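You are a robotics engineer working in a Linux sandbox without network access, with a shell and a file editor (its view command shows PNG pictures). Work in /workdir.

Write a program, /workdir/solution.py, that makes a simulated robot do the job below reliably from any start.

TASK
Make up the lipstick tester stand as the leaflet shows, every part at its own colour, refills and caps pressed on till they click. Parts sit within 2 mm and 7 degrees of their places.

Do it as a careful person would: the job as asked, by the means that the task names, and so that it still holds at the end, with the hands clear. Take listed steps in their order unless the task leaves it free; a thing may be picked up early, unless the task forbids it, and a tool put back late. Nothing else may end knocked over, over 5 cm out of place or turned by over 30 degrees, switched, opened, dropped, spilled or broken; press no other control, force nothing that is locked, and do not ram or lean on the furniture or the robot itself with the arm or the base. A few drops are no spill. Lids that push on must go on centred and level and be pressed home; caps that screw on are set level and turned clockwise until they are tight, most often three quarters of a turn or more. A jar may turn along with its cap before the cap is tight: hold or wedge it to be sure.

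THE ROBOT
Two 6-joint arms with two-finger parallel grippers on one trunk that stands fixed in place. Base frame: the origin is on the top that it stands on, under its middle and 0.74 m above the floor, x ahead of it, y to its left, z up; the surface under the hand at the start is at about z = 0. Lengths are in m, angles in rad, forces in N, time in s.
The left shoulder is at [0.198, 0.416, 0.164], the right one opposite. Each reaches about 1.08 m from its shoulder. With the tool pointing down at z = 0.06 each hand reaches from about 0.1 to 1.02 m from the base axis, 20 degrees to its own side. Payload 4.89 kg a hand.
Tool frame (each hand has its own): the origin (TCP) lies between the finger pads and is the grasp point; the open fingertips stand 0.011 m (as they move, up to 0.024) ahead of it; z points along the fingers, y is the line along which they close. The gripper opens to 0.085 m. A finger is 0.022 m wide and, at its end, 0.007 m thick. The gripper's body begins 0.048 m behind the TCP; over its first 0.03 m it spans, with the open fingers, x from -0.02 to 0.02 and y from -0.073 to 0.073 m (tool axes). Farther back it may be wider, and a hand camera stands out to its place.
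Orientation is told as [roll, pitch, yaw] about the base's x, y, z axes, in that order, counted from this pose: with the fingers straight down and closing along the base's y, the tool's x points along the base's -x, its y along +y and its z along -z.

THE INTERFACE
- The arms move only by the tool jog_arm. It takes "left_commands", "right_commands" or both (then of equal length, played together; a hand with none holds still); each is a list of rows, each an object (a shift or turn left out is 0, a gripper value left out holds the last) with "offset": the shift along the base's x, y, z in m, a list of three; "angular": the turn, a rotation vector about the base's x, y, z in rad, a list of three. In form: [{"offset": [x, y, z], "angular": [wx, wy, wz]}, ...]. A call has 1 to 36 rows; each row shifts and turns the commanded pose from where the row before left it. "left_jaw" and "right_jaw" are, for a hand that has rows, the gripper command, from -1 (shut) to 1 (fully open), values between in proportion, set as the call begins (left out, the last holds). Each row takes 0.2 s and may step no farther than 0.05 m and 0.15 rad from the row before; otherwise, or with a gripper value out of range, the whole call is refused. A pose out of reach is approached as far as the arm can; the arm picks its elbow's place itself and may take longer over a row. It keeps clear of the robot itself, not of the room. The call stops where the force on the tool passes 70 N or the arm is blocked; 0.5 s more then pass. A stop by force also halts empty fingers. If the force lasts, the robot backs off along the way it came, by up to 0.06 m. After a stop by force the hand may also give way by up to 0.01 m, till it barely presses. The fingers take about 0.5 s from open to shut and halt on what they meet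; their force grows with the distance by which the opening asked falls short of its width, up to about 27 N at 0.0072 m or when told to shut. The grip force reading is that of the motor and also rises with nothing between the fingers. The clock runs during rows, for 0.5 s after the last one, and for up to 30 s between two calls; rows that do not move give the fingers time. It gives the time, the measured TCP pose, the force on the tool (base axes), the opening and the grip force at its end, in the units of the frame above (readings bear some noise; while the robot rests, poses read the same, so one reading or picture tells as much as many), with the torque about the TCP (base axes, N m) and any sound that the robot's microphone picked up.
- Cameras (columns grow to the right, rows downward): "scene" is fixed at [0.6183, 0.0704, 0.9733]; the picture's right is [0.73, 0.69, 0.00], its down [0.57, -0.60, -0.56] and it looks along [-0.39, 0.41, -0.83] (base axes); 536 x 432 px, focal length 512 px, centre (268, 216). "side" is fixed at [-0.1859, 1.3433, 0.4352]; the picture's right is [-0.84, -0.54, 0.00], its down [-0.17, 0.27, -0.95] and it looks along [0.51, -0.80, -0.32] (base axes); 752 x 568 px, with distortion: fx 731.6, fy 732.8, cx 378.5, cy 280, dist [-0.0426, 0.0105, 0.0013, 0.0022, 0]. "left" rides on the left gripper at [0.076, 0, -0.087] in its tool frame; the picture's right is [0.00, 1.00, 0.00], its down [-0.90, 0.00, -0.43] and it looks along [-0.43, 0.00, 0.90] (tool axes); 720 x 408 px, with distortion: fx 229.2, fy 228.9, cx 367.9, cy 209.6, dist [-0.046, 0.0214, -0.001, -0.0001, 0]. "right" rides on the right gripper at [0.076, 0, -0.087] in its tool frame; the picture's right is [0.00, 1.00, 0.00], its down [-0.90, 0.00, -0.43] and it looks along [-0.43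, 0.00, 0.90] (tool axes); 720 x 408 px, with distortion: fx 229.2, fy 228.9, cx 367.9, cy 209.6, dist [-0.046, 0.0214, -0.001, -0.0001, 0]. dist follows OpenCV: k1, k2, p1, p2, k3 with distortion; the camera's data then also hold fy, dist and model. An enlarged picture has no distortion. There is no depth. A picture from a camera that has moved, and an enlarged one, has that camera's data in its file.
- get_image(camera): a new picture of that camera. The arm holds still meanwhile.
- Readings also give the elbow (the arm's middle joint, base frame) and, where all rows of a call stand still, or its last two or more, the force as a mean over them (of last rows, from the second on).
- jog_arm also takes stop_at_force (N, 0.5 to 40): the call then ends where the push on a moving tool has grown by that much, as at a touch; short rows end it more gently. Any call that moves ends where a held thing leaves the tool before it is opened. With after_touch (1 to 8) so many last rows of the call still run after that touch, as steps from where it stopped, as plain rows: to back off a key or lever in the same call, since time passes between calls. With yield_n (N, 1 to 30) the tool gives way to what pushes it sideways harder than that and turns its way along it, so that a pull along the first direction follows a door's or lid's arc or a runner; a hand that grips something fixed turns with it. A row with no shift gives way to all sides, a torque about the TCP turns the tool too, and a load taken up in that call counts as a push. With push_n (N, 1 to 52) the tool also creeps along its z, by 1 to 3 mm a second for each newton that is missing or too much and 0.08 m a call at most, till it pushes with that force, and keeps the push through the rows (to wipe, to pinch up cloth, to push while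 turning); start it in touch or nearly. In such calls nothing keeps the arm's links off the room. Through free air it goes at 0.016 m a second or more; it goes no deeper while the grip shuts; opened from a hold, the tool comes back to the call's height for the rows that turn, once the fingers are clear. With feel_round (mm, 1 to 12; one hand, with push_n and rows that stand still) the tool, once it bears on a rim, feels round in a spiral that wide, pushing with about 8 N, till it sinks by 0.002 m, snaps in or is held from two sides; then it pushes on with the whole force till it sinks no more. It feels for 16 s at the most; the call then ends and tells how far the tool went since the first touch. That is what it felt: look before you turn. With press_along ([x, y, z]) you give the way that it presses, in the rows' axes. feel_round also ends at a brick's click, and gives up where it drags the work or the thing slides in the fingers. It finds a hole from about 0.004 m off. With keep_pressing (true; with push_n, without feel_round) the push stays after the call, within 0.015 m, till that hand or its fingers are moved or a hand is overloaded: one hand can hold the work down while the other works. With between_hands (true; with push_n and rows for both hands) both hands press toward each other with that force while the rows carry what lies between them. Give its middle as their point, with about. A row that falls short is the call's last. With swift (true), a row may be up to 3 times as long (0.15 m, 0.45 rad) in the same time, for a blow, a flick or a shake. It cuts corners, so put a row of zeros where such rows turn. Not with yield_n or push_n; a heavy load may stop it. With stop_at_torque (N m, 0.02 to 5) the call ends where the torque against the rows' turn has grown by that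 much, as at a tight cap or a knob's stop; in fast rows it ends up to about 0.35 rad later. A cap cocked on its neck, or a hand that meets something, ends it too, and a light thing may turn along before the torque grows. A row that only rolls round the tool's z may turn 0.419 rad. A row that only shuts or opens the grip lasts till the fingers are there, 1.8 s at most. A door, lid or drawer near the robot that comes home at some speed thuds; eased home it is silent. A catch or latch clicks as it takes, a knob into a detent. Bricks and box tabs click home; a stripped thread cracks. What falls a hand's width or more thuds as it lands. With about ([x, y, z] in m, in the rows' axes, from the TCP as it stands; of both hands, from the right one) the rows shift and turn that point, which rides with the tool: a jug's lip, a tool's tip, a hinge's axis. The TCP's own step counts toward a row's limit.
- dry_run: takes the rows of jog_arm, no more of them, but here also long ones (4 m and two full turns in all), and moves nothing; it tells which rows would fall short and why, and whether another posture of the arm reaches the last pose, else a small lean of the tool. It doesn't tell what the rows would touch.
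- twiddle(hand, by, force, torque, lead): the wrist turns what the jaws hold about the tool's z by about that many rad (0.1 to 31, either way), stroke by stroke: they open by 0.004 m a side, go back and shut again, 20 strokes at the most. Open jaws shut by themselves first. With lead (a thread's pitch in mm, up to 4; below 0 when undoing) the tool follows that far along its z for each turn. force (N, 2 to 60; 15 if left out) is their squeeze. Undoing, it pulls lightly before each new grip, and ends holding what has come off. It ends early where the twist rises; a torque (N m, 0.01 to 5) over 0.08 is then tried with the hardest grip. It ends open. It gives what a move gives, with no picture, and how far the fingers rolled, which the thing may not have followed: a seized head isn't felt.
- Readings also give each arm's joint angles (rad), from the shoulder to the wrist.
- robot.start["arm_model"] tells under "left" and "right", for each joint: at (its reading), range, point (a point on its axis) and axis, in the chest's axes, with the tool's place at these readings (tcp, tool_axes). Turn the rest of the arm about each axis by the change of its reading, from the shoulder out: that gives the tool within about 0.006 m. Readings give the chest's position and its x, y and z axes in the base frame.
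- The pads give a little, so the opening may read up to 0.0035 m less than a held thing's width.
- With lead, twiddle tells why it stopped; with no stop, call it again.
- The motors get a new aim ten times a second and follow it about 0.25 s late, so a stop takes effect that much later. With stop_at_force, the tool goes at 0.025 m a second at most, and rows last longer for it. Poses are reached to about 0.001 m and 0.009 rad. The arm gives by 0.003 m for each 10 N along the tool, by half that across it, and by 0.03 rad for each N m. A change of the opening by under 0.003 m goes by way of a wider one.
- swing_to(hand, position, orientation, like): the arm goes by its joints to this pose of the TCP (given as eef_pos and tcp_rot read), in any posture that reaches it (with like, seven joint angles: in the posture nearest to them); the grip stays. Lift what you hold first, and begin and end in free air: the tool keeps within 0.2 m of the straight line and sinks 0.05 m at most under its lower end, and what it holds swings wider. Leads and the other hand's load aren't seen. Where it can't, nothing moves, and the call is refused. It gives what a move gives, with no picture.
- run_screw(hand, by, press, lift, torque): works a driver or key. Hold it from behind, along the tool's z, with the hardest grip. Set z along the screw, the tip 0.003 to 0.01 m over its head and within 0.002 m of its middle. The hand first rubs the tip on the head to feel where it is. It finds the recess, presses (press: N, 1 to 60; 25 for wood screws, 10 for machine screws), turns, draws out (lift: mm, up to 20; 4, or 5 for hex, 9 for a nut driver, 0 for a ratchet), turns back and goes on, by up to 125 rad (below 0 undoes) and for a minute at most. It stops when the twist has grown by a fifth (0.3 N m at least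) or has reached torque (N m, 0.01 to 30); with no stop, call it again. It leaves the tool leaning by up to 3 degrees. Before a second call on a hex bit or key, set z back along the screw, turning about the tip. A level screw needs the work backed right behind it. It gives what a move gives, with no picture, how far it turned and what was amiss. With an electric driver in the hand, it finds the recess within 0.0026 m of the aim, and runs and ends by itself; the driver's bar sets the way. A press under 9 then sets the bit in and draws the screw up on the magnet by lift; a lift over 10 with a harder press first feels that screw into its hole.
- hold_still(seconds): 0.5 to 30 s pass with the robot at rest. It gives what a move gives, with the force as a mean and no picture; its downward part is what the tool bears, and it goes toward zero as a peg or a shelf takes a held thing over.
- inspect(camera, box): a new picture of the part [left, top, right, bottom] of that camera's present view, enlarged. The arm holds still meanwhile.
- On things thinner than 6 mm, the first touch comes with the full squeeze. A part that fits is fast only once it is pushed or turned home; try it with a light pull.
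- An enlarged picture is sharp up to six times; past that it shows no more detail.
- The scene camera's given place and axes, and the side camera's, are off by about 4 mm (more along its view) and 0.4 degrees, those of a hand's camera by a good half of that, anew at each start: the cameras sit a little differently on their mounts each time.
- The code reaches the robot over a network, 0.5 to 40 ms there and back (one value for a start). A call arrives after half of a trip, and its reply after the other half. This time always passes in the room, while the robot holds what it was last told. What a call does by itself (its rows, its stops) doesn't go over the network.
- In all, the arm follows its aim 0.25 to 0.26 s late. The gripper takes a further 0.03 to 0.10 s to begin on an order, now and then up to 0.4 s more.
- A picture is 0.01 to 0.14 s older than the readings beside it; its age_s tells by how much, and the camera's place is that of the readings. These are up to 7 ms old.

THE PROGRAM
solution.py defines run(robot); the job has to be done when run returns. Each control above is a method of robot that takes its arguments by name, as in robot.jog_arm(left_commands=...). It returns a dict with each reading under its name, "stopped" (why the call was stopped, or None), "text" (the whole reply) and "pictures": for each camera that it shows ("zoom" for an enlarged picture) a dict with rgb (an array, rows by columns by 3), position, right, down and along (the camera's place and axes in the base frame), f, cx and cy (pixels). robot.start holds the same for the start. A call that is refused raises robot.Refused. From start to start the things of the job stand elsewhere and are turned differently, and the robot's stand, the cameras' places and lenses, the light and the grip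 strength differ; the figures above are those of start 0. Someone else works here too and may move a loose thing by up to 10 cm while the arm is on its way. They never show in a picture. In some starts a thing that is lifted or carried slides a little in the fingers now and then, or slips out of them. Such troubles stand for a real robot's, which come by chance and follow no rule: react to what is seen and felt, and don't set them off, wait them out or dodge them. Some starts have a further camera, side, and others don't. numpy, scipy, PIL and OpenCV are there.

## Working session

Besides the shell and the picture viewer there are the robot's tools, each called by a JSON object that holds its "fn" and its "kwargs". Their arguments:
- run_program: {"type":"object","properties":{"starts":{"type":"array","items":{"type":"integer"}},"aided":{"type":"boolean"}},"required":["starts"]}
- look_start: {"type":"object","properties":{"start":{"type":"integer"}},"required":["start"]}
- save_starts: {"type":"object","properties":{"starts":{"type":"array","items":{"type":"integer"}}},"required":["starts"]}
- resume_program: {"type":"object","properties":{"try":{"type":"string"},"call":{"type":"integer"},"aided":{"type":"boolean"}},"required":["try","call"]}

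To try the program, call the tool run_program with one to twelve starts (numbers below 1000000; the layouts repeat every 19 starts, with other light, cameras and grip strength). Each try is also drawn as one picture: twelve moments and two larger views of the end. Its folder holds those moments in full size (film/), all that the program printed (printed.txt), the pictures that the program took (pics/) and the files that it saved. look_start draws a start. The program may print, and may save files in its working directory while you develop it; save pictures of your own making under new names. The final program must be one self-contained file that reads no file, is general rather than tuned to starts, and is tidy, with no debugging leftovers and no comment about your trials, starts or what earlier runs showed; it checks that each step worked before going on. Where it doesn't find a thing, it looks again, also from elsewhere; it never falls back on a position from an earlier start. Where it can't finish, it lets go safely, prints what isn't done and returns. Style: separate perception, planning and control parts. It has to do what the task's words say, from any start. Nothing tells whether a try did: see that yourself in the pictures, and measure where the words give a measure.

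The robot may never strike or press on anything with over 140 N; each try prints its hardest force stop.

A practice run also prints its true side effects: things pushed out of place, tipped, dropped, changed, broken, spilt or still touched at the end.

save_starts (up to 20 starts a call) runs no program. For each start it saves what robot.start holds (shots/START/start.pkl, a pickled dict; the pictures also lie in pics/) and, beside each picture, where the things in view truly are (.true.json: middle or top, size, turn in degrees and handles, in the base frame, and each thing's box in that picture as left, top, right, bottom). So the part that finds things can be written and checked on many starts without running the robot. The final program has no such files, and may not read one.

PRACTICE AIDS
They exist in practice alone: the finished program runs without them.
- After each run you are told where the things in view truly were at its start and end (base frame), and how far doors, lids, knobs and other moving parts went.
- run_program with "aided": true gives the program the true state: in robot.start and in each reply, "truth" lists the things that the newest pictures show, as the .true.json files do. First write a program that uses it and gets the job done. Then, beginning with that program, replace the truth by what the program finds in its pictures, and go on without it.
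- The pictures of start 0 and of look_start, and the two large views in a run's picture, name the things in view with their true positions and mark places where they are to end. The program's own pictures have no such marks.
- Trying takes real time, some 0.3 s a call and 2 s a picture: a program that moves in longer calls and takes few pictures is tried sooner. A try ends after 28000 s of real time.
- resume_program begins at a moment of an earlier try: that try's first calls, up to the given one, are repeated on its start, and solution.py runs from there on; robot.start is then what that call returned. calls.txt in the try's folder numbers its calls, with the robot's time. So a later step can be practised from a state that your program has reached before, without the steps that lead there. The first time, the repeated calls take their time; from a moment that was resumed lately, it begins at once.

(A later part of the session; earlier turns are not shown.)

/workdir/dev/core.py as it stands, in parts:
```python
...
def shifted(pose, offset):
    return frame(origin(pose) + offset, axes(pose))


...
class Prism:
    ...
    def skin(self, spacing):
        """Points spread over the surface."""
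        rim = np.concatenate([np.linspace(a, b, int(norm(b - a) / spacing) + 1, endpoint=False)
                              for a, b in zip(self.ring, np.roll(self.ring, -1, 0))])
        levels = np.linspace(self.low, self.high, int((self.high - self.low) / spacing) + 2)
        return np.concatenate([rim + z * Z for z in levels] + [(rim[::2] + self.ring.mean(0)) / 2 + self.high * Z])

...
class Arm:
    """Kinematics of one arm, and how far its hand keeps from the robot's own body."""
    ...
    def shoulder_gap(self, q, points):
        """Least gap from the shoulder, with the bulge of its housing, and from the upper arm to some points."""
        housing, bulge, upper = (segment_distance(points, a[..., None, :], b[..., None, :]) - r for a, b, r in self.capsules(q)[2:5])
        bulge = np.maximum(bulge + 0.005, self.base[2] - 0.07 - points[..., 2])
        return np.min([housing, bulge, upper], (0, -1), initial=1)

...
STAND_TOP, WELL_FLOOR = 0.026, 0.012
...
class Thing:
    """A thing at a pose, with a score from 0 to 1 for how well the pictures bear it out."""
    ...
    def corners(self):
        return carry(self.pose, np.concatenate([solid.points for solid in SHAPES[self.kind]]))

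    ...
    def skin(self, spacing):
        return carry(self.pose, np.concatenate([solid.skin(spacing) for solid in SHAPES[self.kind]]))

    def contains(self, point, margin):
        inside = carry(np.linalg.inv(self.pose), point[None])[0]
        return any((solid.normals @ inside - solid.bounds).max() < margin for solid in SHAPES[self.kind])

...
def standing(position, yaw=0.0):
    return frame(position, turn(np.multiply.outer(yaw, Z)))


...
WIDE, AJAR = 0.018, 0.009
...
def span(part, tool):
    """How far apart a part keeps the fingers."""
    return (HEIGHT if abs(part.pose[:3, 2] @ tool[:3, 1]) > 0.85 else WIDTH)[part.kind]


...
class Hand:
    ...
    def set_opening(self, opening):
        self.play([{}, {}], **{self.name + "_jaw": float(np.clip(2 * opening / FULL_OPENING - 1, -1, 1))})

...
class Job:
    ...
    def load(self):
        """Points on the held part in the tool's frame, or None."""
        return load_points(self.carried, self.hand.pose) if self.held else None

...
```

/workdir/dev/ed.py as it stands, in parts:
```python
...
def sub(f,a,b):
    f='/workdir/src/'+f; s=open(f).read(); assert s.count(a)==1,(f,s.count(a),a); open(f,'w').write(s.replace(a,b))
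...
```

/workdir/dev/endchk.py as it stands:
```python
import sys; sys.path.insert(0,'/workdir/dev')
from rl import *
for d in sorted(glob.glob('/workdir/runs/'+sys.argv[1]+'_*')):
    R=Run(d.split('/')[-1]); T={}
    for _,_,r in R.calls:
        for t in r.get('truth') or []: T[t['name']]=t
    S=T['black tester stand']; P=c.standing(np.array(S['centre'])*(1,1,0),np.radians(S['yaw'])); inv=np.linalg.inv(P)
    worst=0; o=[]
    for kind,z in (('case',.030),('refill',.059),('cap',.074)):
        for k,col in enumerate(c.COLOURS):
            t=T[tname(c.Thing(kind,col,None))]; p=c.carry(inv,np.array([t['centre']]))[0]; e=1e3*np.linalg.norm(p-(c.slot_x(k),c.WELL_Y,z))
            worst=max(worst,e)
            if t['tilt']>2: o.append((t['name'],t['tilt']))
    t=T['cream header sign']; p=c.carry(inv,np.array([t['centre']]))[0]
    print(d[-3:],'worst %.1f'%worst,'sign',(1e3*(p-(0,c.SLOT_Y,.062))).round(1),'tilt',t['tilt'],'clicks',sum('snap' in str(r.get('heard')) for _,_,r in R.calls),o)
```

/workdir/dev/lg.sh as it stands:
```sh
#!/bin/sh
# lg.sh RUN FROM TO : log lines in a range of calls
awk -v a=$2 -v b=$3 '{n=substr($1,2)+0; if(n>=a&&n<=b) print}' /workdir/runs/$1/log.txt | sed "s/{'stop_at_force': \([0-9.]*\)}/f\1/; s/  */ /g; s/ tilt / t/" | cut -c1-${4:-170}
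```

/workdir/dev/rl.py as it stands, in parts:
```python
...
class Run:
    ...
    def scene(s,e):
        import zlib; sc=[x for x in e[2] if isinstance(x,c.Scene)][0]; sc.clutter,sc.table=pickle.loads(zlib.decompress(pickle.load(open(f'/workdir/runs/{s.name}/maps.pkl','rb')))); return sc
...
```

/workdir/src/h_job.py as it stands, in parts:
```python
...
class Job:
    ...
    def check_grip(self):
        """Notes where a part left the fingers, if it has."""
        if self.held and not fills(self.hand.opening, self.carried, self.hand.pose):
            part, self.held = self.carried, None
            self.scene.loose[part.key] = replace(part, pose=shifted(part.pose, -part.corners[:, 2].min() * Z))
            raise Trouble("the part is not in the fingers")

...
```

{"fn": "run_program", "kwargs": {"starts": [215,216,217,218,219,220,221,222,223,224,225,226], "aided": true}}

```text
start 215: the program ran to its end; ended at 624 s after 365 calls; force stops 0; side effects: none; picture: runs/039_start215/film.png
truly, at the start (base frame, m): black tester stand middle [0.217, 0.594, 0.013], turned -94.0 degrees; red lipstick case middle [0.388, 0.581, 0.018], turned 91.0 degrees; orange lipstick case middle [0.349, 0.692, 0.018], turned -62.0 degrees; pink lipstick case middle [0.225, 0.817, 0.018], turned -70.0 degrees; purple lipstick case middle [0.242, 0.926, 0.018], turned -109.0 degrees; cream header sign middle [0.378, 0.282, 0.055], turned -85.0 degrees; red lipstick refill middle [0.129, 0.208, 0.031], turned -122.0 degrees; red-topped cap middle [0.361, 0.932, 0.024], turned 88.0 degrees; orange lipstick refill middle [0.192, 0.346, 0.01], turned -163.0 degrees; orange-topped cap middle [0.401, 0.835, 0.024], turned 89.0 degrees; pink lipstick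 refill middle [0.32, 0.263, 0.031], turned -3.0 degrees; pink-topped cap middle [0.293, 0.752, 0.024], turned 88.0 degrees; purple lipstick refill middle [0.295, 0.379, 0.039], turned -87.0 degrees; purple-topped cap middle [0.444, 0.665, 0.024], turned 49.0 degrees; spray pump middle [0.355, 0.13, 0.057], turned -90.0 degrees; pump holder middle [0.355, 0.13, 0.041], turned -90.0 degrees
truly, at the end (base frame, m): black tester stand middle [0.217, 0.594, 0.013], turned -94.0 degrees; red lipstick case middle [0.211, 0.664, 0.03], turned 86.0 degrees; orange lipstick case middle [0.207, 0.619, 0.03], turned -4.0 degrees; pink lipstick case middle [0.203, 0.572, 0.03], turned 86.0 degrees; purple lipstick case middle [0.201, 0.527, 0.03], turned -94.0 degrees; cream header sign middle [0.253, 0.592, 0.062], turned -94.0 degrees; red lipstick refill middle [0.211, 0.664, 0.059], turned -7.0 degrees; red-topped cap middle [0.211, 0.664, 0.074], turned 174.0 degrees; orange lipstick refill middle [0.207, 0.619, 0.059], turned -45.0 degrees; orange-topped cap middle [0.207, 0.619, 0.074], turned -139.0 degrees; pink lipstick refill middle [0.203, 0.572, 0.059], turned -158.0 degrees; pink-topped cap middle [0.203, 0.572, 0.074], turned 130.0 degrees; purple lipstick refill middle [0.201, 0.527, 0.059], turned -62.0 degrees; purple-topped cap middle [0.201, 0.527, 0.074], turned -77.0 degrees; refill holder middle [0.271, 0.353, 0.014], turned -87.0 degrees; leaflet middle [0.604, 0.504, 0.133], turned -89.0 degrees
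#318 539s feel_round 
The tester stand is made up.
#365 624s end cpu 45 rss 235

start 216: the program ran to its end; ended at 777 s after 432 calls; force stops 0; side effects: none; picture: runs/039_start216/film.png
truly, at the start (base frame, m): black tester stand middle [0.289, 0.63, 0.013], turned 1.0 degrees; red lipstick case middle [0.355, 0.888, 0.018], turned -10.0 degrees; orange lipstick case middle [0.48, 0.561, 0.018], turned -136.0 degrees; pink lipstick case middle [0.295, 0.806, 0.018], turned 34.0 degrees; purple lipstick case middle [0.228, 0.772, 0.018], turned -51.0 degrees; cream header sign middle [0.414, 0.37, 0.055], turned -111.0 degrees; red lipstick refill middle [0.14, 0.3, 0.031], turned -109.0 degrees; red-topped cap middle [0.478, 0.918, 0.024], turned 40.0 degrees; orange lipstick refill middle [0.193, 0.454, 0.031], turned -76.0 degrees; orange-topped cap middle [0.461, 0.755, 0.024], turned -98.0 degrees; pink lipstick refill middle [0.338, 0.385, 0.031], turned 76.0 degrees; pink-topped cap middle [0.34, 0.789, 0.024], turned -12.0 degrees; purple lipstick refill middle [0.29, 0.395, 0.031], turned -150.0 degrees; purple-topped cap middle [0.408, 0.816, 0.024], turned 13.0 degrees; leaflet middle [0.639, 0.025, 0.133], turned -90.0 degrees; spray pump middle [0.355, 0.13, 0.057], turned -90.0 degrees
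truly, at the end (base frame, m): black tester stand middle [0.289, 0.63, 0.013], turned 1.0 degrees; red lipstick case middle [0.221, 0.616, 0.03], turned 91.0 degrees; orange lipstick case middle [0.266, 0.617, 0.03], turned 91.0 degrees; pink lipstick case middle [0.312, 0.618, 0.03], turned -89.0 degrees; purple lipstick case middle [0.358, 0.62, 0.03], turned 1.0 degrees; cream header sign middle [0.289, 0.666, 0.062], turned 1.0 degrees; red lipstick refill middle [0.221, 0.616, 0.059], turned 26.0 degrees; red-topped cap middle [0.221, 0.616, 0.074], turned -137.0 degrees; orange lipstick refill middle [0.266, 0.617, 0.059], turned -59.0 degrees; orange-topped cap middle [0.266, 0.617, 0.074], turned -111.0 degrees; pink lipstick refill middle [0.312, 0.618, 0.059], turned 93.0 degrees; pink-topped cap middle [0.312, 0.618, 0.074], turned 65.0 degrees; purple lipstick refill middle [0.358, 0.62, 0.059], turned 137.0 degrees; purple-topped cap middle [0.358, 0.62, 0.074], turned -14.0 degrees; leaflet middle [0.629, 0.624, 0.133], turned -92.0 degrees; slotted sign holder middle [0.416, 0.37, 0.009], turned -111.0 degrees
#327 578s feel_round 
#343 603s TROUBLE the part is not in the fingers
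The tester stand is made up.
#432 777s end cpu 68 rss 276

start 217: the program ran to its end; ended at 739 s after 394 calls; force stops 0; side effects: none; picture: runs/039_start217/film.png
truly, at the start (base frame, m): black tester stand middle [0.288, 0.567, 0.013], turned -27.0 degrees; red lipstick case middle [0.159, 0.841, 0.018], turned 76.0 degrees; orange lipstick case middle [0.279, 0.739, 0.018], turned 42.0 degrees; pink lipstick case middle [0.233, 0.78, 0.018], turned 81.0 degrees; purple lipstick case middle [0.271, 0.692, 0.018], turned 46.0 degrees; cream header sign middle [0.36, 0.329, 0.055], turned -93.0 degrees; red lipstick refill middle [0.172, 0.171, 0.031], turned 55.0 degrees; red-topped cap middle [0.299, 0.817, 0.024], turned -102.0 degrees; orange lipstick refill middle [0.158, 0.266, 0.009], turned -134.0 degrees; orange-topped cap middle [0.303, 0.859, 0.024], turned -57.0 degrees; pink lipstick refill middle [0.283, 0.308, 0.039], turned -75.0 degrees; pink-topped cap middle [0.364, 0.766, 0.024], turned 161.0 degrees; purple lipstick refill middle [0.271, 0.354, 0.039], turned -75.0 degrees; purple-topped cap middle [0.376, 0.71, 0.024], turned -104.0 degrees; spray pump middle [0.355, 0.08, 0.057], turned -90.0 degrees; pump holder middle [0.355, 0.08, 0.041], turned -90.0 degrees
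truly, at the end (base frame, m): black tester stand middle [0.287, 0.561, 0.013], turned -28.0 degrees; red lipstick case middle [0.221, 0.582, 0.03], turned 152.0 degrees; orange lipstick case middle [0.262, 0.561, 0.03], turned 152.0 degrees; pink lipstick case middle [0.302, 0.54, 0.03], turned 62.0 degrees; purple lipstick case middle [0.343, 0.519, 0.03], turned -117.0 degrees; cream header sign middle [0.304, 0.593, 0.062], turned -27.0 degrees; red lipstick refill middle [0.221, 0.582, 0.059], turned 133.0 degrees; red-topped cap middle [0.221, 0.582, 0.074], turned 111.0 degrees; orange lipstick refill middle [0.262, 0.561, 0.059], turned -153.0 degrees; orange-topped cap middle [0.262, 0.561, 0.074], turned -10.0 degrees; pink lipstick refill middle [0.302, 0.54, 0.059], turned -57.0 degrees; pink-topped cap middle [0.302, 0.54, 0.074], turned 28.0 degrees; purple lipstick refill middle [0.343, 0.519, 0.059], turned -72.0 degrees; purple-topped cap middle [0.343, 0.519, 0.074], turned -56.0 degrees; refill holder middle [0.254, 0.324, 0.014], turned -75.0 degrees; slotted sign holder middle [0.359, 0.328, 0.009], turned -93.0 degrees
#53 79s TROUBLE the part is not in the fingers
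#54 80s TROUBLE the arm did not get where it was sent
#90 144s feel_round 
#119 202s TROUBLE the part is not where it was
#150 274s feel_round 
The tester stand is made up.
#394 739s end cpu 55 rss 235

start 218: the program ran to its end; ended at 868 s after 466 calls; force stops 0; side effects: none; picture: runs/039_start218/film.png
truly, at the start (base frame, m): black tester stand middle [0.278, 0.521, 0.013], turned -178.0 degrees; red lipstick case middle [0.111, 0.655, 0.018], turned -138.0 degrees; orange lipstick case middle [0.443, 0.672, 0.018], turned 91.0 degrees; pink lipstick case middle [0.234, 0.724, 0.018], turned 41.0 degrees; purple lipstick case middle [0.368, 0.824, 0.018], turned -16.0 degrees; cream header sign middle [0.367, 0.316, 0.055], turned -90.0 degrees; red lipstick refill middle [0.151, 0.26, 0.031], turned -61.0 degrees; red-topped cap middle [0.288, 0.868, 0.024], turned -108.0 degrees; orange lipstick refill middle [0.243, 0.409, 0.031], turned 128.0 degrees; orange-topped cap middle [0.404, 0.87, 0.024], turned -138.0 degrees; pink lipstick refill middle [0.278, 0.253, 0.039], turned -103.0 degrees; pink-topped cap middle [0.338, 0.632, 0.024], turned 176.0 degrees; purple lipstick refill middle [0.294, 0.396, 0.031], turned -165.0 degrees; purple-topped cap middle [0.285, 0.7, 0.024], turned -151.0 degrees; spray pump middle [0.355, 0.13, 0.057], turned -90.0 degrees; pump holder middle [0.355, 0.13, 0.041], turned -90.0 degrees
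truly, at the end (base frame, m): black tester stand middle [0.276, 0.522, 0.013], turned -179.0 degrees; red lipstick case middle [0.345, 0.535, 0.03], turned -179.0 degrees; orange lipstick case middle [0.299, 0.534, 0.03], turned 91.0 degrees; pink lipstick case middle [0.253, 0.533, 0.03], turned 91.0 degrees; purple lipstick case middle [0.207, 0.533, 0.03], turned -179.0 degrees; cream header sign middle [0.276, 0.486, 0.062], turned -179.0 degrees; red lipstick refill middle [0.345, 0.535, 0.059], turned -15.0 degrees; red-topped cap middle [0.345, 0.535, 0.074], turned -106.0 degrees; orange lipstick refill middle [0.299, 0.534, 0.059], turned 145.0 degrees; orange-topped cap middle [0.299, 0.534, 0.074], turned -121.0 degrees; pink lipstick refill middle [0.253, 0.533, 0.059], turned -12.0 degrees; pink-topped cap middle [0.253, 0.533, 0.074], turned -107.0 degrees; purple lipstick refill middle [0.207, 0.533, 0.059], turned -89.0 degrees; purple-topped cap middle [0.207, 0.533, 0.074], turned -76.0 degrees; slotted sign holder middle [0.367, 0.316, 0.009], turned -90.0 degrees; leaflet middle [0.593, 0.583, 0.133], turned -91.0 degrees
#44 62s TROUBLE the fingers did not close on the part
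#69 119s feel_round 
#91 154s feel_round 
#319 568s TROUBLE the part is not in the fingers
#382 698s feel_round 
#418 772s TROUBLE the part is not in the fingers
#419 773s TROUBLE the arm did not get where it was sent
#424 784s TROUBLE the arm did not get where it was sent
The tester stand is made up.
#466 868s end cpu 75 rss 270

start 219: the program ran to its end; ended at 782 s after 413 calls; force stops 0; side effects: none; picture: runs/039_start219/film.png
truly, at the start (base frame, m): black tester stand middle [0.183, 0.663, 0.013], turned -57.0 degrees; red lipstick case middle [0.3, 0.822, 0.018], turned 141.0 degrees; orange lipstick case middle [0.477, 0.929, 0.018], turned -123.0 degrees; pink lipstick case middle [0.223, 0.847, 0.018], turned -56.0 degrees; purple lipstick case middle [0.185, 0.457, 0.018], turned 85.0 degrees; cream header sign middle [0.412, 0.288, 0.055], turned -87.0 degrees; red lipstick refill middle [0.257, 0.257, 0.039], turned -90.0 degrees; red-topped cap middle [0.397, 0.881, 0.024], turned -101.0 degrees; orange lipstick refill middle [0.181, 0.316, 0.009], turned 53.0 degrees; orange-topped cap middle [0.326, 0.876, 0.024], turned 56.0 degrees; pink lipstick refill middle [0.305, 0.257, 0.039], turned -90.0 degrees; pink-topped cap middle [0.359, 0.749, 0.024], turned 34.0 degrees; purple lipstick refill middle [0.312, 0.506, 0.031], turned 45.0 degrees; purple-topped cap middle [0.416, 0.607, 0.024], turned 9.0 degrees; leaflet middle [0.639, 0.025, 0.133], turned -90.0 degrees; spray pump middle [0.355, 0.13, 0.057], turned -90.0 degrees
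truly, at the end (base frame, m): black tester stand middle [0.184, 0.663, 0.013], turned -57.0 degrees; red lipstick case middle [0.135, 0.714, 0.03], turned 123.0 degrees; orange lipstick case middle [0.161, 0.677, 0.03], turned -57.0 degrees; pink lipstick case middle [0.186, 0.637, 0.03], turned -57.0 degrees; purple lipstick case middle [0.211, 0.6, 0.03], turned 123.0 degrees; cream header sign middle [0.214, 0.683, 0.062], turned -57.0 degrees; red lipstick refill middle [0.135, 0.714, 0.059], turned 93.0 degrees; red-topped cap middle [0.135, 0.714, 0.074], turned 97.0 degrees; orange lipstick refill middle [0.161, 0.677, 0.059], turned -27.0 degrees; orange-topped cap middle [0.161, 0.677, 0.074], turned 115.0 degrees; pink lipstick refill middle [0.186, 0.637, 0.059], turned 18.0 degrees; pink-topped cap middle [0.186, 0.637, 0.074], turned 81.0 degrees; purple lipstick refill middle [0.211, 0.6, 0.059], turned 138.0 degrees; purple-topped cap middle [0.211, 0.6, 0.074], turned -33.0 degrees; leaflet middle [0.576, 0.604, 0.133], turned -87.0 degrees
#61 107s feel_round 
#89 158s feel_round 
#131 234s TROUBLE the part is not in the fingers
#132 234s TROUBLE the arm did not get where it was sent
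#151 274s TROUBLE the part is not in the fingers
The tester stand is made up.
#413 782s end cpu 63 rss 235

start 220: the program ran to its end; ended at 703 s after 394 calls; force stops 0; side effects: none; picture: runs/039_start220/film.png
truly, at the start (base frame, m): black tester stand middle [0.254, 0.664, 0.013], turned 109.0 degrees; red lipstick case middle [0.393, 0.678, 0.018], turned -98.0 degrees; orange lipstick case middle [0.135, 0.574, 0.018], turned -136.0 degrees; pink lipstick case middle [0.449, 0.701, 0.018], turned 105.0 degrees; purple lipstick case middle [0.302, 0.492, 0.018], turned -44.0 degrees; cream header sign middle [0.462, 0.314, 0.055], turned -87.0 degrees; red lipstick refill middle [0.171, 0.239, 0.031], turned -154.0 degrees; red-topped cap middle [0.5, 0.873, 0.024], turned 125.0 degrees; orange lipstick refill middle [0.376, 0.52, 0.031], turned 57.0 degrees; orange-topped cap middle [0.328, 0.826, 0.024], turned -25.0 degrees; pink lipstick refill middle [0.301, 0.204, 0.031], turned 38.0 degrees; pink-topped cap middle [0.257, 0.856, 0.024], turned -74.0 degrees; purple lipstick refill middle [0.284, 0.344, 0.039], turned -90.0 degrees; purple-topped cap middle [0.373, 0.806, 0.024], turned -162.0 degrees; spray pump middle [0.355, 0.13, 0.057], turned -90.0 degrees; leaflet middle [0.639, 0.025, 0.133], turned -90.0 degrees
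truly, at the end (base frame, m): black tester stand middle [0.254, 0.664, 0.013], turned 109.0 degrees; red lipstick case middle [0.288, 0.602, 0.03], turned -71.0 degrees; orange lipstick case middle [0.274, 0.647, 0.03], turned 109.0 degrees; pink lipstick case middle [0.258, 0.69, 0.03], turned -162.0 degrees; purple lipstick case middle [0.243, 0.734, 0.03], turned -71.0 degrees; cream header sign middle [0.221, 0.652, 0.062], turned -71.0 degrees; red lipstick refill middle [0.288, 0.602, 0.059], turned 179.0 degrees; red-topped cap middle [0.288, 0.602, 0.074], turned -178.0 degrees; orange lipstick refill middle [0.274, 0.647, 0.059], turned 91.0 degrees; orange-topped cap middle [0.274, 0.647, 0.074], turned -53.0 degrees; pink lipstick refill middle [0.258, 0.69, 0.059], turned 75.0 degrees; pink-topped cap middle [0.258, 0.69, 0.074], turned 4.0 degrees; purple lipstick refill middle [0.243, 0.734, 0.059], turned -26.0 degrees; purple-topped cap middle [0.243, 0.734, 0.074], turned -98.0 degrees; leaflet middle [0.617, 0.617, 0.133], turned -90.0 degrees; refill holder middle [0.26, 0.32, 0.014], turned -90.0 degrees
#64 95s TROUBLE the fingers did not close on the part
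#244 421s TROUBLE the part is not in the fingers
#281 508s feel_round 
#303 545s feel_round 
The tester stand is made up.
#394 702s end cpu 58 rss 235

start 221: the program ran to its end; ended at 640 s after 369 calls; force stops 0; side effects: none; picture: runs/039_start221/film.png
truly, at the start (base frame, m): black tester stand middle [0.269, 0.546, 0.013], turned -108.0 degrees; red lipstick case middle [0.171, 0.704, 0.018], turned -12.0 degrees; orange lipstick case middle [0.397, 0.802, 0.018], turned -30.0 degrees; pink lipstick case middle [0.304, 0.871, 0.018], turned -71.0 degrees; purple lipstick case middle [0.106, 0.638, 0.018], turned -9.0 degrees; cream header sign middle [0.383, 0.293, 0.055], turned -80.0 degrees; red lipstick refill middle [0.09, 0.266, 0.031], turned -101.0 degrees; red-topped cap middle [0.418, 0.921, 0.024], turned 105.0 degrees; orange lipstick refill middle [0.134, 0.317, 0.031], turned -135.0 degrees; orange-topped cap middle [0.273, 0.825, 0.024], turned -6.0 degrees; pink lipstick refill middle [0.177, 0.221, 0.031], turned -90.0 degrees; pink-topped cap middle [0.387, 0.855, 0.024], turned -129.0 degrees; purple lipstick refill middle [0.335, 0.345, 0.018], turned -13.0 degrees; purple-topped cap middle [0.366, 0.722, 0.024], turned -10.0 degrees; spray pump middle [0.355, 0.13, 0.057], turned -90.0 degrees; leaflet middle [0.639, 0.025, 0.133], turned -90.0 degrees
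truly, at the end (base frame, m): black tester stand middle [0.269, 0.546, 0.013], turned -108.0 degrees; red lipstick case middle [0.279, 0.615, 0.03], turned -18.0 degrees; orange lipstick case middle [0.265, 0.571, 0.03], turned -18.0 degrees; pink lipstick case middle [0.25, 0.528, 0.03], turned -18.0 degrees; purple lipstick case middle [0.236, 0.483, 0.03], turned -108.0 degrees; cream header sign middle [0.303, 0.534, 0.062], turned -108.0 degrees; red lipstick refill middle [0.279, 0.615, 0.059], turned 45.0 degrees; red-topped cap middle [0.279, 0.615, 0.074], turned 132.0 degrees; orange lipstick refill middle [0.265, 0.571, 0.059], turned -49.0 degrees; orange-topped cap middle [0.265, 0.571, 0.074], turned -84.0 degrees; pink lipstick refill middle [0.25, 0.528, 0.059], turned -12.0 degrees; pink-topped cap middle [0.25, 0.528, 0.074], turned 17.0 degrees; purple lipstick refill middle [0.236, 0.483, 0.059], turned 158.0 degrees; purple-topped cap middle [0.236, 0.483, 0.074], turned 108.0 degrees; refill holder middle [0.252, 0.322, 0.014], turned -85.0 degrees; leaflet middle [0.597, 0.507, 0.133], turned -90.0 degrees
#79 130s feel_round 
The tester stand is made up.
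#369 640s end cpu 47 rss 235

start 222: the program ran to its end; ended at 587 s after 344 calls; force stops 0; side effects: none; picture: runs/039_start222/film.png
truly, at the start (base frame, m): black tester stand middle [0.242, 0.665, 0.013], turned -90.0 degrees; red lipstick case middle [0.359, 0.595, 0.018], turned 31.0 degrees; orange lipstick case middle [0.143, 0.746, 0.018], turned 101.0 degrees; pink lipstick case middle [0.527, 0.881, 0.018], turned 11.0 degrees; purple lipstick case middle [0.426, 0.664, 0.018], turned -140.0 degrees; cream header sign middle [0.392, 0.301, 0.055], turned -89.0 degrees; red lipstick refill middle [0.334, 0.241, 0.031], turned 151.0 degrees; red-topped cap middle [0.205, 0.886, 0.024], turned 115.0 degrees; orange lipstick refill middle [0.217, 0.44, 0.031], turned 69.0 degrees; orange-topped cap middle [0.397, 0.827, 0.024], turned 140.0 degrees; pink lipstick refill middle [0.166, 0.259, 0.039], turned -122.0 degrees; pink-topped cap middle [0.345, 0.737, 0.024], turned -87.0 degrees; purple lipstick refill middle [0.192, 0.299, 0.039], turned -122.0 degrees; purple-topped cap middle [0.352, 0.864, 0.024], turned -69.0 degrees; spray pump middle [0.355, 0.13, 0.057], turned -90.0 degrees; leaflet middle [0.639, 0.025, 0.133], turned -90.0 degrees
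truly, at the end (base frame, m): black tester stand middle [0.242, 0.665, 0.013], turned -90.0 degrees; red lipstick case middle [0.23, 0.733, 0.03], turned 90.0 degrees; orange lipstick case middle [0.23, 0.688, 0.03], turned 179.0 degrees; pink lipstick case middle [0.23, 0.642, 0.03], turned -90.0 degrees; purple lipstick case middle [0.23, 0.596, 0.03], turned 89.0 degrees; cream header sign middle [0.278, 0.665, 0.062], turned -90.0 degrees; red lipstick refill middle [0.23, 0.733, 0.059], turned 76.0 degrees; red-topped cap middle [0.23, 0.733, 0.074], turned 129.0 degrees; orange lipstick refill middle [0.23, 0.688, 0.059], turned 130.0 degrees; orange-topped cap middle [0.23, 0.688, 0.074], turned -21.0 degrees; pink lipstick refill middle [0.23, 0.642, 0.059], turned 12.0 degrees; pink-topped cap middle [0.23, 0.642, 0.074], turned -118.0 degrees; purple lipstick refill middle [0.23, 0.596, 0.059], turned -143.0 degrees; purple-topped cap middle [0.23, 0.596, 0.074], turned -65.0 degrees; leaflet middle [0.576, 0.491, 0.133], turned -90.0 degrees; refill holder middle [0.158, 0.292, 0.014], turned -122.0 degrees
#73 119s feel_round 
#298 499s feel_round 
The tester stand is made up.
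#344 587s end cpu 40 rss 235

start 223: the program ran to its end; ended at 618 s after 356 calls; force stops 0; side effects: none; picture: runs/039_start223/film.png
truly, at the start (base frame, m): black tester stand middle [0.291, 0.635, 0.013], turned -100.0 degrees; red lipstick case middle [0.506, 0.904, 0.018], turned 122.0 degrees; orange lipstick case middle [0.262, 0.492, 0.018], turned 99.0 degrees; pink lipstick case middle [0.18, 0.627, 0.018], turned -75.0 degrees; purple lipstick case middle [0.392, 0.57, 0.018], turned 47.0 degrees; cream header sign middle [0.375, 0.385, 0.055], turned -103.0 degrees; red lipstick refill middle [0.1, 0.298, 0.031], turned -107.0 degrees; red-topped cap middle [0.356, 0.929, 0.024], turned -132.0 degrees; orange lipstick refill middle [0.177, 0.405, 0.031], turned 82.0 degrees; orange-topped cap middle [0.216, 0.815, 0.024], turned -111.0 degrees; pink lipstick refill middle [0.238, 0.235, 0.031], turned 78.0 degrees; pink-topped cap middle [0.312, 0.813, 0.024], turned -115.0 degrees; purple lipstick refill middle [0.221, 0.441, 0.031], turned -78.0 degrees; purple-topped cap middle [0.401, 0.758, 0.024], turned -2.0 degrees; spray pump middle [0.355, 0.13, 0.057], turned -90.0 degrees; leaflet middle [0.639, 0.025, 0.133], turned -90.0 degrees
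truly, at the end (base frame, m): black tester stand middle [0.291, 0.635, 0.013], turned -100.0 degrees; red lipstick case middle [0.292, 0.705, 0.03], turned 170.0 degrees; orange lipstick case middle [0.284, 0.66, 0.03], turned 170.0 degrees; pink lipstick case middle [0.276, 0.615, 0.03], turned -9.0 degrees; purple lipstick case middle [0.268, 0.57, 0.03], turned -10.0 degrees; cream header sign middle [0.327, 0.629, 0.062], turned -100.0 degrees; red lipstick refill middle [0.292, 0.705, 0.059], turned 48.0 degrees; red-topped cap middle [0.292, 0.705, 0.074], turned 38.0 degrees; orange lipstick refill middle [0.284, 0.66, 0.059], turned 177.0 degrees; orange-topped cap middle [0.284, 0.66, 0.074], turned -106.0 degrees; pink lipstick refill middle [0.276, 0.615, 0.059], turned 112.0 degrees; pink-topped cap middle [0.276, 0.615, 0.074], turned -141.0 degrees; purple lipstick refill middle [0.268, 0.57, 0.059], turned -73.0 degrees; purple-topped cap middle [0.268, 0.57, 0.074], turned -85.0 degrees; leaflet middle [0.586, 0.523, 0.133], turned -74.0 degrees; slotted sign holder middle [0.375, 0.385, 0.009], turned -103.0 degrees
#40 59s TROUBLE the part is not where it was
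The tester stand is made up.
#356 618s end cpu 45 rss 235

start 224: the program ran to its end; ended at 599 s after 349 calls; force stops 0; side effects: none; picture: runs/039_start224/film.png
truly, at the start (base frame, m): black tester stand middle [0.143, 0.691, 0.013], turned 124.0 degrees; red lipstick case middle [0.308, 0.688, 0.018], turned 147.0 degrees; orange lipstick case middle [0.121, 0.883, 0.018], turned -39.0 degrees; pink lipstick case middle [0.297, 0.884, 0.018], turned 23.0 degrees; purple lipstick case middle [0.481, 0.83, 0.018], turned -31.0 degrees; cream header sign middle [0.406, 0.317, 0.055], turned -91.0 degrees; red lipstick refill middle [0.155, 0.272, 0.039], turned -76.0 degrees; red-topped cap middle [0.327, 0.784, 0.024], turned 177.0 degrees; orange lipstick refill middle [0.256, 0.42, 0.031], turned -104.0 degrees; orange-topped cap middle [0.219, 0.878, 0.024], turned 46.0 degrees; pink lipstick refill middle [0.265, 0.329, 0.031], turned 0.0 degrees; pink-topped cap middle [0.361, 0.687, 0.024], turned -87.0 degrees; purple lipstick refill middle [0.361, 0.433, 0.031], turned -59.0 degrees; purple-topped cap middle [0.41, 0.777, 0.024], turned 11.0 degrees; supply carton middle [0.655, -0.405, 0.055], turned -96.0 degrees; supply carton middle [0.465, -0.485, 0.045], turned -86.0 degrees
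truly, at the end (base frame, m): black tester stand middle [0.144, 0.69, 0.013], turned 125.0 degrees; red lipstick case middle [0.192, 0.64, 0.03], turned 125.0 degrees; orange lipstick case middle [0.167, 0.678, 0.03], turned -55.0 degrees; pink lipstick case middle [0.14, 0.716, 0.03], turned 35.0 degrees; purple lipstick case middle [0.114, 0.754, 0.03], turned 125.0 degrees; cream header sign middle [0.114, 0.669, 0.062], turned -55.0 degrees; red lipstick refill middle [0.192, 0.64, 0.059], turned -41.0 degrees; red-topped cap middle [0.192, 0.64, 0.074], turned 122.0 degrees; orange lipstick refill middle [0.167, 0.678, 0.059], turned 80.0 degrees; orange-topped cap middle [0.167, 0.678, 0.074], turned 100.0 degrees; pink lipstick refill middle [0.14, 0.716, 0.059], turned 109.0 degrees; pink-topped cap middle [0.14, 0.716, 0.074], turned 97.0 degrees; purple lipstick refill middle [0.114, 0.754, 0.059], turned 95.0 degrees; purple-topped cap middle [0.114, 0.754, 0.074], turned 29.0 degrees; leaflet middle [0.555, 0.522, 0.133], turned -87.0 degrees
#51 77s feel_round 
#73 112s feel_round 
#95 147s feel_round 
#229 390s feel_round 
The tester stand is made up.
#349 599s end cpu 39 rss 230

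start 225: the program ran to its end; ended at 614 s after 353 calls; force stops 0; side effects: none; picture: runs/039_start225/film.png
truly, at the start (base frame, m): black tester stand middle [0.302, 0.65, 0.013], turned -13.0 degrees; red lipstick case middle [0.138, 0.604, 0.018], turned -92.0 degrees; orange lipstick case middle [0.243, 0.806, 0.018], turned -29.0 degrees; pink lipstick case middle [0.043, 0.763, 0.018], turned -166.0 degrees; purple lipstick case middle [0.136, 0.821, 0.018], turned -148.0 degrees; cream header sign middle [0.471, 0.31, 0.055], turned -110.0 degrees; red lipstick refill middle [0.117, 0.225, 0.031], turned -16.0 degrees; red-topped cap middle [0.343, 0.844, 0.024], turned -104.0 degrees; orange lipstick refill middle [0.173, 0.316, 0.031], turned 26.0 degrees; orange-topped cap middle [0.425, 0.759, 0.024], turned -106.0 degrees; pink lipstick refill middle [0.282, 0.229, 0.031], turned 109.0 degrees; pink-topped cap middle [0.342, 0.757, 0.024], turned 80.0 degrees; purple lipstick refill middle [0.321, 0.362, 0.039], turned -26.0 degrees; purple-topped cap middle [0.448, 0.608, 0.024], turned 20.0 degrees; spray pump middle [0.355, 0.13, 0.057], turned -90.0 degrees; pump holder middle [0.355, 0.13, 0.041], turned -90.0 degrees
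truly, at the end (base frame, m): black tester stand middle [0.303, 0.65, 0.013], turned -13.0 degrees; red lipstick case middle [0.233, 0.654, 0.03], turned -103.0 degrees; orange lipstick case middle [0.277, 0.644, 0.03], turned 77.0 degrees; pink lipstick case middle [0.322, 0.633, 0.03], turned 167.0 degrees; purple lipstick case middle [0.367, 0.623, 0.03], turned 167.0 degrees; cream header sign middle [0.311, 0.684, 0.062], turned -13.0 degrees; red lipstick refill middle [0.233, 0.654, 0.059], turned 106.0 degrees; red-topped cap middle [0.233, 0.654, 0.074], turned 122.0 degrees; orange lipstick refill middle [0.277, 0.644, 0.059], turned 27.0 degrees; orange-topped cap middle [0.277, 0.644, 0.074], turned -74.0 degrees; pink lipstick refill middle [0.322, 0.633, 0.059], turned -143.0 degrees; pink-topped cap middle [0.322, 0.633, 0.074], turned -63.0 degrees; purple lipstick refill middle [0.367, 0.623, 0.059], turned 22.0 degrees; purple-topped cap middle [0.367, 0.623, 0.074], turned 52.0 degrees; leaflet middle [0.633, 0.64, 0.133], turned -89.0 degrees; refill holder middle [0.263, 0.361, 0.014], turned -93.0 degrees
#306 521s feel_round 
The tester stand is made up.
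#353 614s end cpu 44 rss 241

start 226: the program ran to its end; ended at 614 s after 353 calls; force stops 0; side effects: none; picture: runs/039_start226/film.png
truly, at the start (base frame, m): black tester stand middle [0.25, 0.615, 0.013], turned -86.0 degrees; red lipstick case middle [0.526, 0.85, 0.018], turned 145.0 degrees; orange lipstick case middle [0.438, 0.566, 0.018], turned 111.0 degrees; pink lipstick case middle [0.216, 0.759, 0.018], turned -146.0 degrees; purple lipstick case middle [0.409, 0.731, 0.018], turned 31.0 degrees; cream header sign middle [0.431, 0.219, 0.055], turned -97.0 degrees; red lipstick refill middle [0.161, 0.309, 0.031], turned 71.0 degrees; red-topped cap middle [0.415, 0.792, 0.024], turned -157.0 degrees; orange lipstick refill middle [0.187, 0.409, 0.031], turned -148.0 degrees; orange-topped cap middle [0.319, 0.752, 0.024], turned 89.0 degrees; pink lipstick refill middle [0.294, 0.203, 0.039], turned -83.0 degrees; pink-topped cap middle [0.374, 0.68, 0.024], turned 2.0 degrees; purple lipstick refill middle [0.33, 0.429, 0.031], turned -33.0 degrees; purple-topped cap middle [0.375, 0.635, 0.024], turned 159.0 degrees; spray pump middle [0.355, 0.08, 0.057], turned -90.0 degrees; leaflet middle [0.639, -0.025, 0.133], turned -90.0 degrees
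truly, at the end (base frame, m): black tester stand middle [0.25, 0.615, 0.013], turned -86.0 degrees; red lipstick case middle [0.233, 0.682, 0.03], turned -86.0 degrees; orange lipstick case middle [0.236, 0.637, 0.03], turned -86.0 degrees; pink lipstick case middle [0.24, 0.591, 0.03], turned -177.0 degrees; purple lipstick case middle [0.241, 0.546, 0.03], turned -86.0 degrees; cream header sign middle [0.286, 0.617, 0.062], turned -86.0 degrees; red lipstick refill middle [0.233, 0.682, 0.059], turned -150.0 degrees; red-topped cap middle [0.233, 0.682, 0.074], turned -63.0 degrees; orange lipstick refill middle [0.236, 0.637, 0.059], turned -84.0 degrees; orange-topped cap middle [0.236, 0.637, 0.074], turned -117.0 degrees; pink lipstick refill middle [0.24, 0.591, 0.059], turned -64.0 degrees; pink-topped cap middle [0.24, 0.591, 0.074], turned -10.0 degrees; purple lipstick refill middle [0.241, 0.546, 0.059], turned -31.0 degrees; purple-topped cap middle [0.241, 0.546, 0.074], turned 163.0 degrees; leaflet middle [0.63, 0.572, 0.133], turned -90.0 degrees; refill holder middle [0.268, 0.224, 0.014], turned -83.0 degrees
#240 417s feel_round 
The tester stand is made up.
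#353 614s end cpu 53 rss 235
```

```bash
cd /workdir && OMP_NUM_THREADS=1 python3 dev/endchk.py 039; sh dev/lg.sh 039_start218 405 450 150 | head -50;  sh dev/lg.sh 039_start216 318 400 150 | head -60
```

```text
215 worst 1.3 sign [-0.5  0.1  0. ] tilt 0 clicks 8 []
216 worst 1.1 sign [ 0.6 -0.   0. ] tilt 0 clicks 8 []
217 worst 1.2 sign [-0.   0.2  0. ] tilt 0 clicks 8 []
218 worst 0.6 sign [ 0.6 -0.  -0. ] tilt 0 clicks 8 []
219 worst 1.5 sign [-0.4  0.1  0. ] tilt 0 clicks 8 []
220 worst 1.4 sign [-0.6 -0.9  0. ] tilt 0 clicks 8 []
221 worst 1.1 sign [0.9 0.  0. ] tilt 0 clicks 8 []
222 worst 1.0 sign [0. 0. 0.] tilt 0 clicks 8 []
223 worst 1.2 sign [-0.3  0.5  0. ] tilt 0 clicks 8 []
224 worst 1.5 sign [ 0.   0.6 -0. ] tilt 0 clicks 8 []
225 worst 1.0 sign [ 0.1 -1.1  0. ] tilt 0 clicks 8 []
226 worst 2.0 sign [0.5 0.1 0. ] tilt 0 clicks 8 []
#405 749s jog f4 (367.8 320.6 112.4) F (0.1 0.1 -0.3) w21.9 
#406 750s jog f4 (367.8 318.3 104.7) F (0.5 -0.1 0.6) w21.9 
#408 752s see_gripped sign s0.90 d(-0.1 1.4 0.5) a(0.0 0.0 0.0) err (-0.4 0.4 0.5) t0/0
#409 754s line_up 
#412 764s see_held sign s0.96 d(0.4 -0.0 0.1) a(0.0 -0.1 0.0) err (0.2 0.4 1.0) t0/0
#412 764s see_stand stand s0.82 d(0.3 -0.2 0.0) a(0.0 0.0 -0.1) err (-0.1 -0.7 0.0) t0/0
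#414 769s jog f4 (279.7 485.1 132.6) F (0.5 0.3 -0.1) w5.4 
#415 769s see_held sign s0.70 d(-0.4 -0.2 0.1) a(-0.0 0.2 0.0) err (0.6 0.1 21.5) t1/0
#415 769s see_stand same
#416 770s jog f4 (279.7 485.2 132.7) F (-0.7 0.0 -0.8) w4.0 STOP 2 touch 
#416 770s press_home 
#417 771s jog f5 (279.8 485.1 132.7) F (-0.9 -0.5 1.2) w4.0 STOP 4 touch 
#418 772s TROUBLE the part is not in the fingers
#418 772s bring_home [('sign', '')]
#418 772s search [('sign', '')]
#419 773s jog {} (279.4 484.7 144.7) F (0.6 -0.1 0.4) w0.0 STOP 1 the held thing left the tool 
#419 773s TROUBLE the arm did not get where it was sent
#419 773s bring_home [('sign', '')]
#419 773s search [('sign', '')]
#424 784s jog {} (192.4 557.1 200.1) F (0.4 0.8 -0.5) w0.0 STOP 27 the arm was blocked (upper arm on something outside) ['the left upper arm leant on 
#424 784s TROUBLE the arm did not get where it was sent
#424 784s bring_home [('sign', '')]
#424 784s search [('sign', '')]
#432 800s locate_stand stand s0.88 d(-0.9 1.3 0.0) a(0.0 0.0 -0.4) err (0.1 -0.3 0.0) t0/0
#432 800s find_parts 
#432 800s find_sign 
#432 800s find_fallen_sign 4 views sign 0.77 err (-0.2 -0.3 0.3) t4/4 at (0.276 0.489 0.062) up 92
#432 800s leads (0.276 0.485) (-0.017 0.762) (0.561 0.843) (0.266 -0.040) | true [([0.276, 0.489, 0.062], 4)]
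#440 816s find_fallen_sign 4 views sign 0.75 err (0.1 -0.3 0.1) t4/4 at (0.276 0.489 0.062) up 91
#444 829s jog f4 (284.1 485.8 120.4) F (0.3 0.6 0.0) w21.8 
#445 830s jog f4 (280.9 485.3 112.4) F (-1.0 -0.5 0.0) w21.8 
#447 832s see_gripped sign s0.90 d(0.7 -0.0 0.6) a(0.0 0.0 0.0) err (1.5 -0.6 0.8) t0/0
#447 832s press_home 
#448 833s jog f5 (281.0 485.5 112.4) F (0.7 0.5 0.3) w4.0 STOP 3 touch 
#448 833s release 
#319 562s see_gripped pink cap s0.87 d(-0.1 0.7 0.2) a(0.0 0.0 0.0) err (-0.6 0.5 -0.8) t0/0
#320 563s line_up 
#322 568s see_held pink cap s0.93 d(0.1 0.1 0.1) a(0.1 -0.1 -0.0) err (-0.5 0.7 0.0) t0/0
#322 568s see_stand stand s0.92 d(-0.1 -0.1 0.0) a(0.0 0.0 -0.1) err (-0.6 -0.4 0.0) t0/0
#324 570s jog f4 (313.4 617.8 142.0) F (-0.5 0.3 0.0) w21.3 
#325 570s see_held pink cap s0.94 d(0.1 0.1 0.1) a(0.0 -0.1 -0.0) err (-0.7 -0.3 -0.1) t0/0
#325 570s see_stand stand s0.96 d(-0.0 -0.3 0.0) a(0.0 0.0 0.0) err (-0.6 -0.7 0.0) t0/0
#326 572s jog f4 (312.7 617.5 136.9) F (-0.4 0.1 0.4) w21.3 
#326 572s press_home 
#327 578s jog f5 (311.9 617.9 109.8) F (-0.2 -0.2 -0.4) w21.3 STOP 31 touch 
#327 578s feel_round 
#328 581s jog {'push_n': 8, 'feel_round': 5, 'press_along': [0, 0, -1]} (312.1 617.9 92.1) F (0.3 0.5 2.6) w21.3 snap STOP 3 it sank and bears again, 
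#329 582s jog f5 (312.2 618.1 92.1) F (0.9 0.6 1.0) w21.3 STOP 3 touch 
#329 582s release 
#333 586s see_stand stand s0.95 d(0.0 0.1 0.0) a(0.0 0.0 0.0) err (-0.6 -0.6 0.0) t0/0
#333 586s see_seated 1 pink cap s0.87 d(0.1 -0.0 0.7) a(0.0 0.0 0.0) err (-0.2 -0.1 0.7) t0/0
#333 586s bring_home [('cap', 'purple')]
#333 586s transfer c0.6 lean 0 doubt 0.0 direct True
#336 591s see_loose purple cap s0.66 d(0.2 0.4 0.0) a(0.0 0.0 0.0) err (0.0 -0.2 0.0) t0/0
#338 594s jog f4 (407.6 815.4 51.8) F (-0.1 -0.8 -0.4) w39.3 
#339 596s jog f4 (407.5 815.2 42.9) F (-0.6 -0.1 0.1) w39.3 
#341 597s see_gripped purple cap s0.86 d(0.0 0.6 0.1) a(0.0 0.0 0.0) err (0.1 0.6 0.1) t0/0
#342 598s line_up 
#343 603s jog {} (391.7 729.5 182.4) F (-0.1 0.2 0.0) w0.1 thud STOP 19 the held thing left the tool 
#343 603s TROUBLE the part is not in the fingers
#343 603s bring_home [('cap', 'purple')]
#343 603s search [('cap', 'purple')]
#351 622s locate_stand stand s0.77 d(-0.0 -0.7 0.0) a(0.0 0.0 -0.0) err (-0.6 -1.3 0.0) t0/0
#351 622s find_parts purple cap 0.57 err (-0.2 -0.5 -0.5) t90/90
#351 622s transfer c3.5 lean 50 doubt 0.4 direct True
#354 634s see_loose purple cap s0.85 d(0.7 -0.0 0.0) a(-0.0 0.0 0.1) err (0.5 -0.5 -0.5) t90/90
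#356 638s jog f4 (367.6 773.4 32.3) F (-0.6 0.3 0.8) w38.8 
#357 639s jog f4 (373.0 773.2 26.8) F (-0.3 0.1 -0.8) w38.8 
#359 640s see_gripped purple cap s0.86 d(0.1 -0.7 0.4) a(0.0 0.0 0.0) err (0.5 -0.6 0.9) t90/90
#360 641s line_up 
#362 647s see_held purple cap s0.76 d(-0.1 0.1 -0.0) a(-0.0 0.0 0.0) err (0.6 -0.9 -0.3) t0/1
#362 647s see_stand same
#362 647s find_stand_again 
#364 651s locate_stand stand s0.99 d(-0.2 0.3 0.0) a(0.0 0.0 0.2) err (-0.7 -1.0 0.0) t0/0
#365 651s see_stand stand s0.99 d(-0.0 0.3 0.0) a(0.0 0.0 -0.0) err (-0.8 -0.8 0.0) t0/0
#367 654s see_held purple cap s0.76 d(0.0 -0.0 -0.0) a(-0.0 0.1 -0.0) err (0.4 -0.8 -0.9) t0/0
#367 654s see_stand stand s0.97 d(0.7 0.1 0.0) a(0.0 0.0 -0.2) err (-0.1 -0.7 0.0) t0/0
#369 657s jog f4 (370.8 627.7 142.5) F (0.5 0.3 0.7) w20.2 
#370 657s see_held purple cap s0.75 d(-0.1 -0.0 -0.0) a(-0.0 0.1 -0.0) err (0.5 -0.1 -0.5) t0/0
#370 657s see_stand same
#371 659s jog f4 (371.4 627.2 137.2) F (-0.1 -0.1 -0.7) w20.2 
#371 659s press_home 
#372 667s jog f5 (371.4 627.5 100.9) F (-0.1 -0.2 -0.5) w20.2 
#373 670s jog f5 (371.4 627.4 93.0) F (0.8 0.0 1.1) w20.2 STOP 11 touch 
#374 672s jog f12 (371.9 628.0 91.9) F (-0.3 -0.1 1.9) w20.2 snap STOP 7 touch 
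#374 672s release 
#378 675s see_stand stand s0.98 d(-0.5 0.1 0.0) a(0.0 0.0 0.2) err (-0.6 -0.6 0.0) t0/0
#378 675s see_seated 1 purple cap s0.67 d(0.1 0.4 -1.4) a(0.0 0.0 0.0) err (-0.2 -0.5 -1.4) t0/0
#378 675s stand_views 
#384 690s see_stand stand s0.99 d(-0.0 -0.1 0.0) a(0.0 0.0 0.1) err (-0.6 -0.8 0.0) t0/0
#384 690s see_stand stand s0.86 d(0.1 -0.1 0.0) a(0.0 0.0 0.1) err (-0.5 -0.7 0.0) t0/0
#384 690s see_stand same
#384 690s see_seated 3 purple cap s0.74 d(-0.1 0.6 1.0) a(0.0 0.0 0.0) err (-0.5 -0.5 1.0) t0/0
#384 690s review 
#384 690s stand_views 
```

```bash
cd /workdir/dev && python3 - <<'EOF'
from rl import *
import re
R=Run('039_start218')
for n in (419,420,421,422,423,424,425):
    r=R.calls[n-1][2]; print(n,R.calls[n-1][0],r.get('left_eef_pos'),r.get('left_joint angles'),r.get('stopped'),[ (k,r[k]) for k in r if 'leant' in k])
import glob
for d in sorted(glob.glob('/workdir/runs/03[234589]_*')):
    D=pickle.load(open(d+'/rec.pkl','rb'))
    for n,(_,_,r) in enumerate(D['calls']):
        for k in r:
            if 'leant' in k or 'blocked' in str(r.get('stopped')) and k=='time': print(d[-12:],n+1,k,str(r[k])[:150],r.get('stopped'))
EOF
grep -n "def things" -B2 -A28 ../src/e_map.py
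```

```text
419 jog_arm [0.2794, 0.4847, 0.1447] [-0.77, -0.595, 0.0, 2.477, 1.749, 1.686, 2.409] stopped in row 1 (left hand): the held thing left the tool; the commanded pose is now the measured one []
420 jog_arm [0.258, 0.3736, 0.2006] [-0.49, -0.92, 0.0, 2.436, 1.515, 1.571, 2.653] None []
421 get_image None None None []
422 jog_arm [0.2577, 0.5933, 0.2001] [-1.253, -0.661, 0.0, 2.379, 1.716, 1.571, 1.89] None []
423 get_image None None None []
424 jog_arm [0.1924, 0.5571, 0.2001] [-1.595, -1.0, 0.0, 2.449, 1.459, 1.564, -0.55] stopped in row 27 (left hand): the arm was blocked (upper arm on something outside); the commanded pose is now the measured one [('the left upper arm leant on something, up to 33 N', '')]
425 jog_arm [0.1924, 0.5572, 0.2001] [-1.581, -0.986, 0.0, 2.445, 1.463, 1.571, -0.536] None [('the left upper arm leant on something, up to 13 N', '')]
039_start218 424 time 784.2 stopped in row 27 (left hand): the arm was blocked (upper arm on something outside); the commanded pose is now the measured one
039_start218 424 the left upper arm leant on something, up to 33 N  stopped in row 27 (left hand): the arm was blocked (upper arm on something outside); the commanded pose is now the measured one
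039_start218 425 the left upper arm leant on something, up to 13 N  None
158-            self.clear(rack)
159-
160:    def things(self, but=None):
161-        """All known things but one part, and but the refill that this part would cover."""
162-        covered = ("refill", but[1]) if but and but[0] == "cap" else None
163-        things = self.fixtures() + list(self.loose.values()) + [self.rack, self.holder]
164-        return [thing for thing in things if thing and thing.key not in (but, covered)]
165-
166-    def relief(self, but=None):
167-        """The height of what stands on each cell of the table; beyond its left edge there is a drop."""
168-        heights = self.clutter.copy()
169-        beyond = heights[self.edge_row + 3:]
170-        beyond[beyond == 0] = -DROP
171-        for thing in self.things(but):
172-            for solid in SHAPES[thing.kind]:
173-                points = carry(thing.pose, solid.points)
174-                under = footprint(points)
175-                heights[under] = np.maximum(heights[under], points[:, 2].max())
176-        return heights
177-
178-
179-def survey_scene(views, stand, colours, bases):
180-    """Builds the scene from views of the whole table."""
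181-    scene, sign = Scene(stand, colours, Clutter([base * (1, 1, 0) for base in bases]), find_rack(views)), find_sign(views)
182-    scene.note(find_parts(views, scene) + ([sign] if sign else []))
183-    scene.carve(views)
184-    return scene
185-
186-
187-def pale_places(views, scene, point):
188-    """Groups of places round a point that are pale from all sides and belong to nothing known, the nearest first."""
```

```bash
cd /workdir/dev && cat > p1.py <<'EOF'
from ed import *
sub('h_job.py','''            self.scene.loose[part.key] = replace(part, pose=shifted(part.pose, -part.corners[:, 2].min() * Z))
''','''            floor = STAND_TOP * self.scene.stand.contains(part.middle * (1, 1, 0), 0.01)
            self.scene.loose[part.key] = replace(part, pose=shifted(part.pose, (floor - part.corners[:, 2].min()) * Z))
            self.hand.set_opening(span(part, self.hand.pose) + AJAR)
''')
EOF
python3 p1.py && cd .. && sh build.sh rec && cd dev && python3 - <<'EOF'
from rl import *
R=Run('039_start218'); arm=c.Arm('left',R.start)
q=np.array(R.calls[423][2]['left_joint angles'])[c.Arm.JOINTS]
for z in (0,0.012,0.026):
    s=c.Thing('sign','',c.standing((0.276,0.486,z),np.radians(-179)))
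    print(z,arm.shoulder_gap(q,s.skin(0.015)))
EOF
grep -n "def over_seat" -A8 ../src/e_map.py
```

```text
0 0.0037315719350365885
0.012 -0.0045970484541506445
0.026 -0.01297304234171014
111:    def over_seat(self, part):
112-        """Whether a part stands in its seat, home or not."""
113-        offset = origin(part.pose) - origin(self.seat(*part.key).pose)
114-        return norm(offset[:2]) < 0.003 and offset[2] < MOUTH[part.kind] - SEAT[part.kind] - 0.004 and part.tilt < 0.085
115-
116-    def topmost(self):
117-        """The seated parts that have no other seated on them."""
118-        above = {"case": "refill", "refill": "cap"}
119-        return [(kind, colour) for kind, colour in sorted(self.seated) if (above.get(kind), colour) not in self.seated]
```

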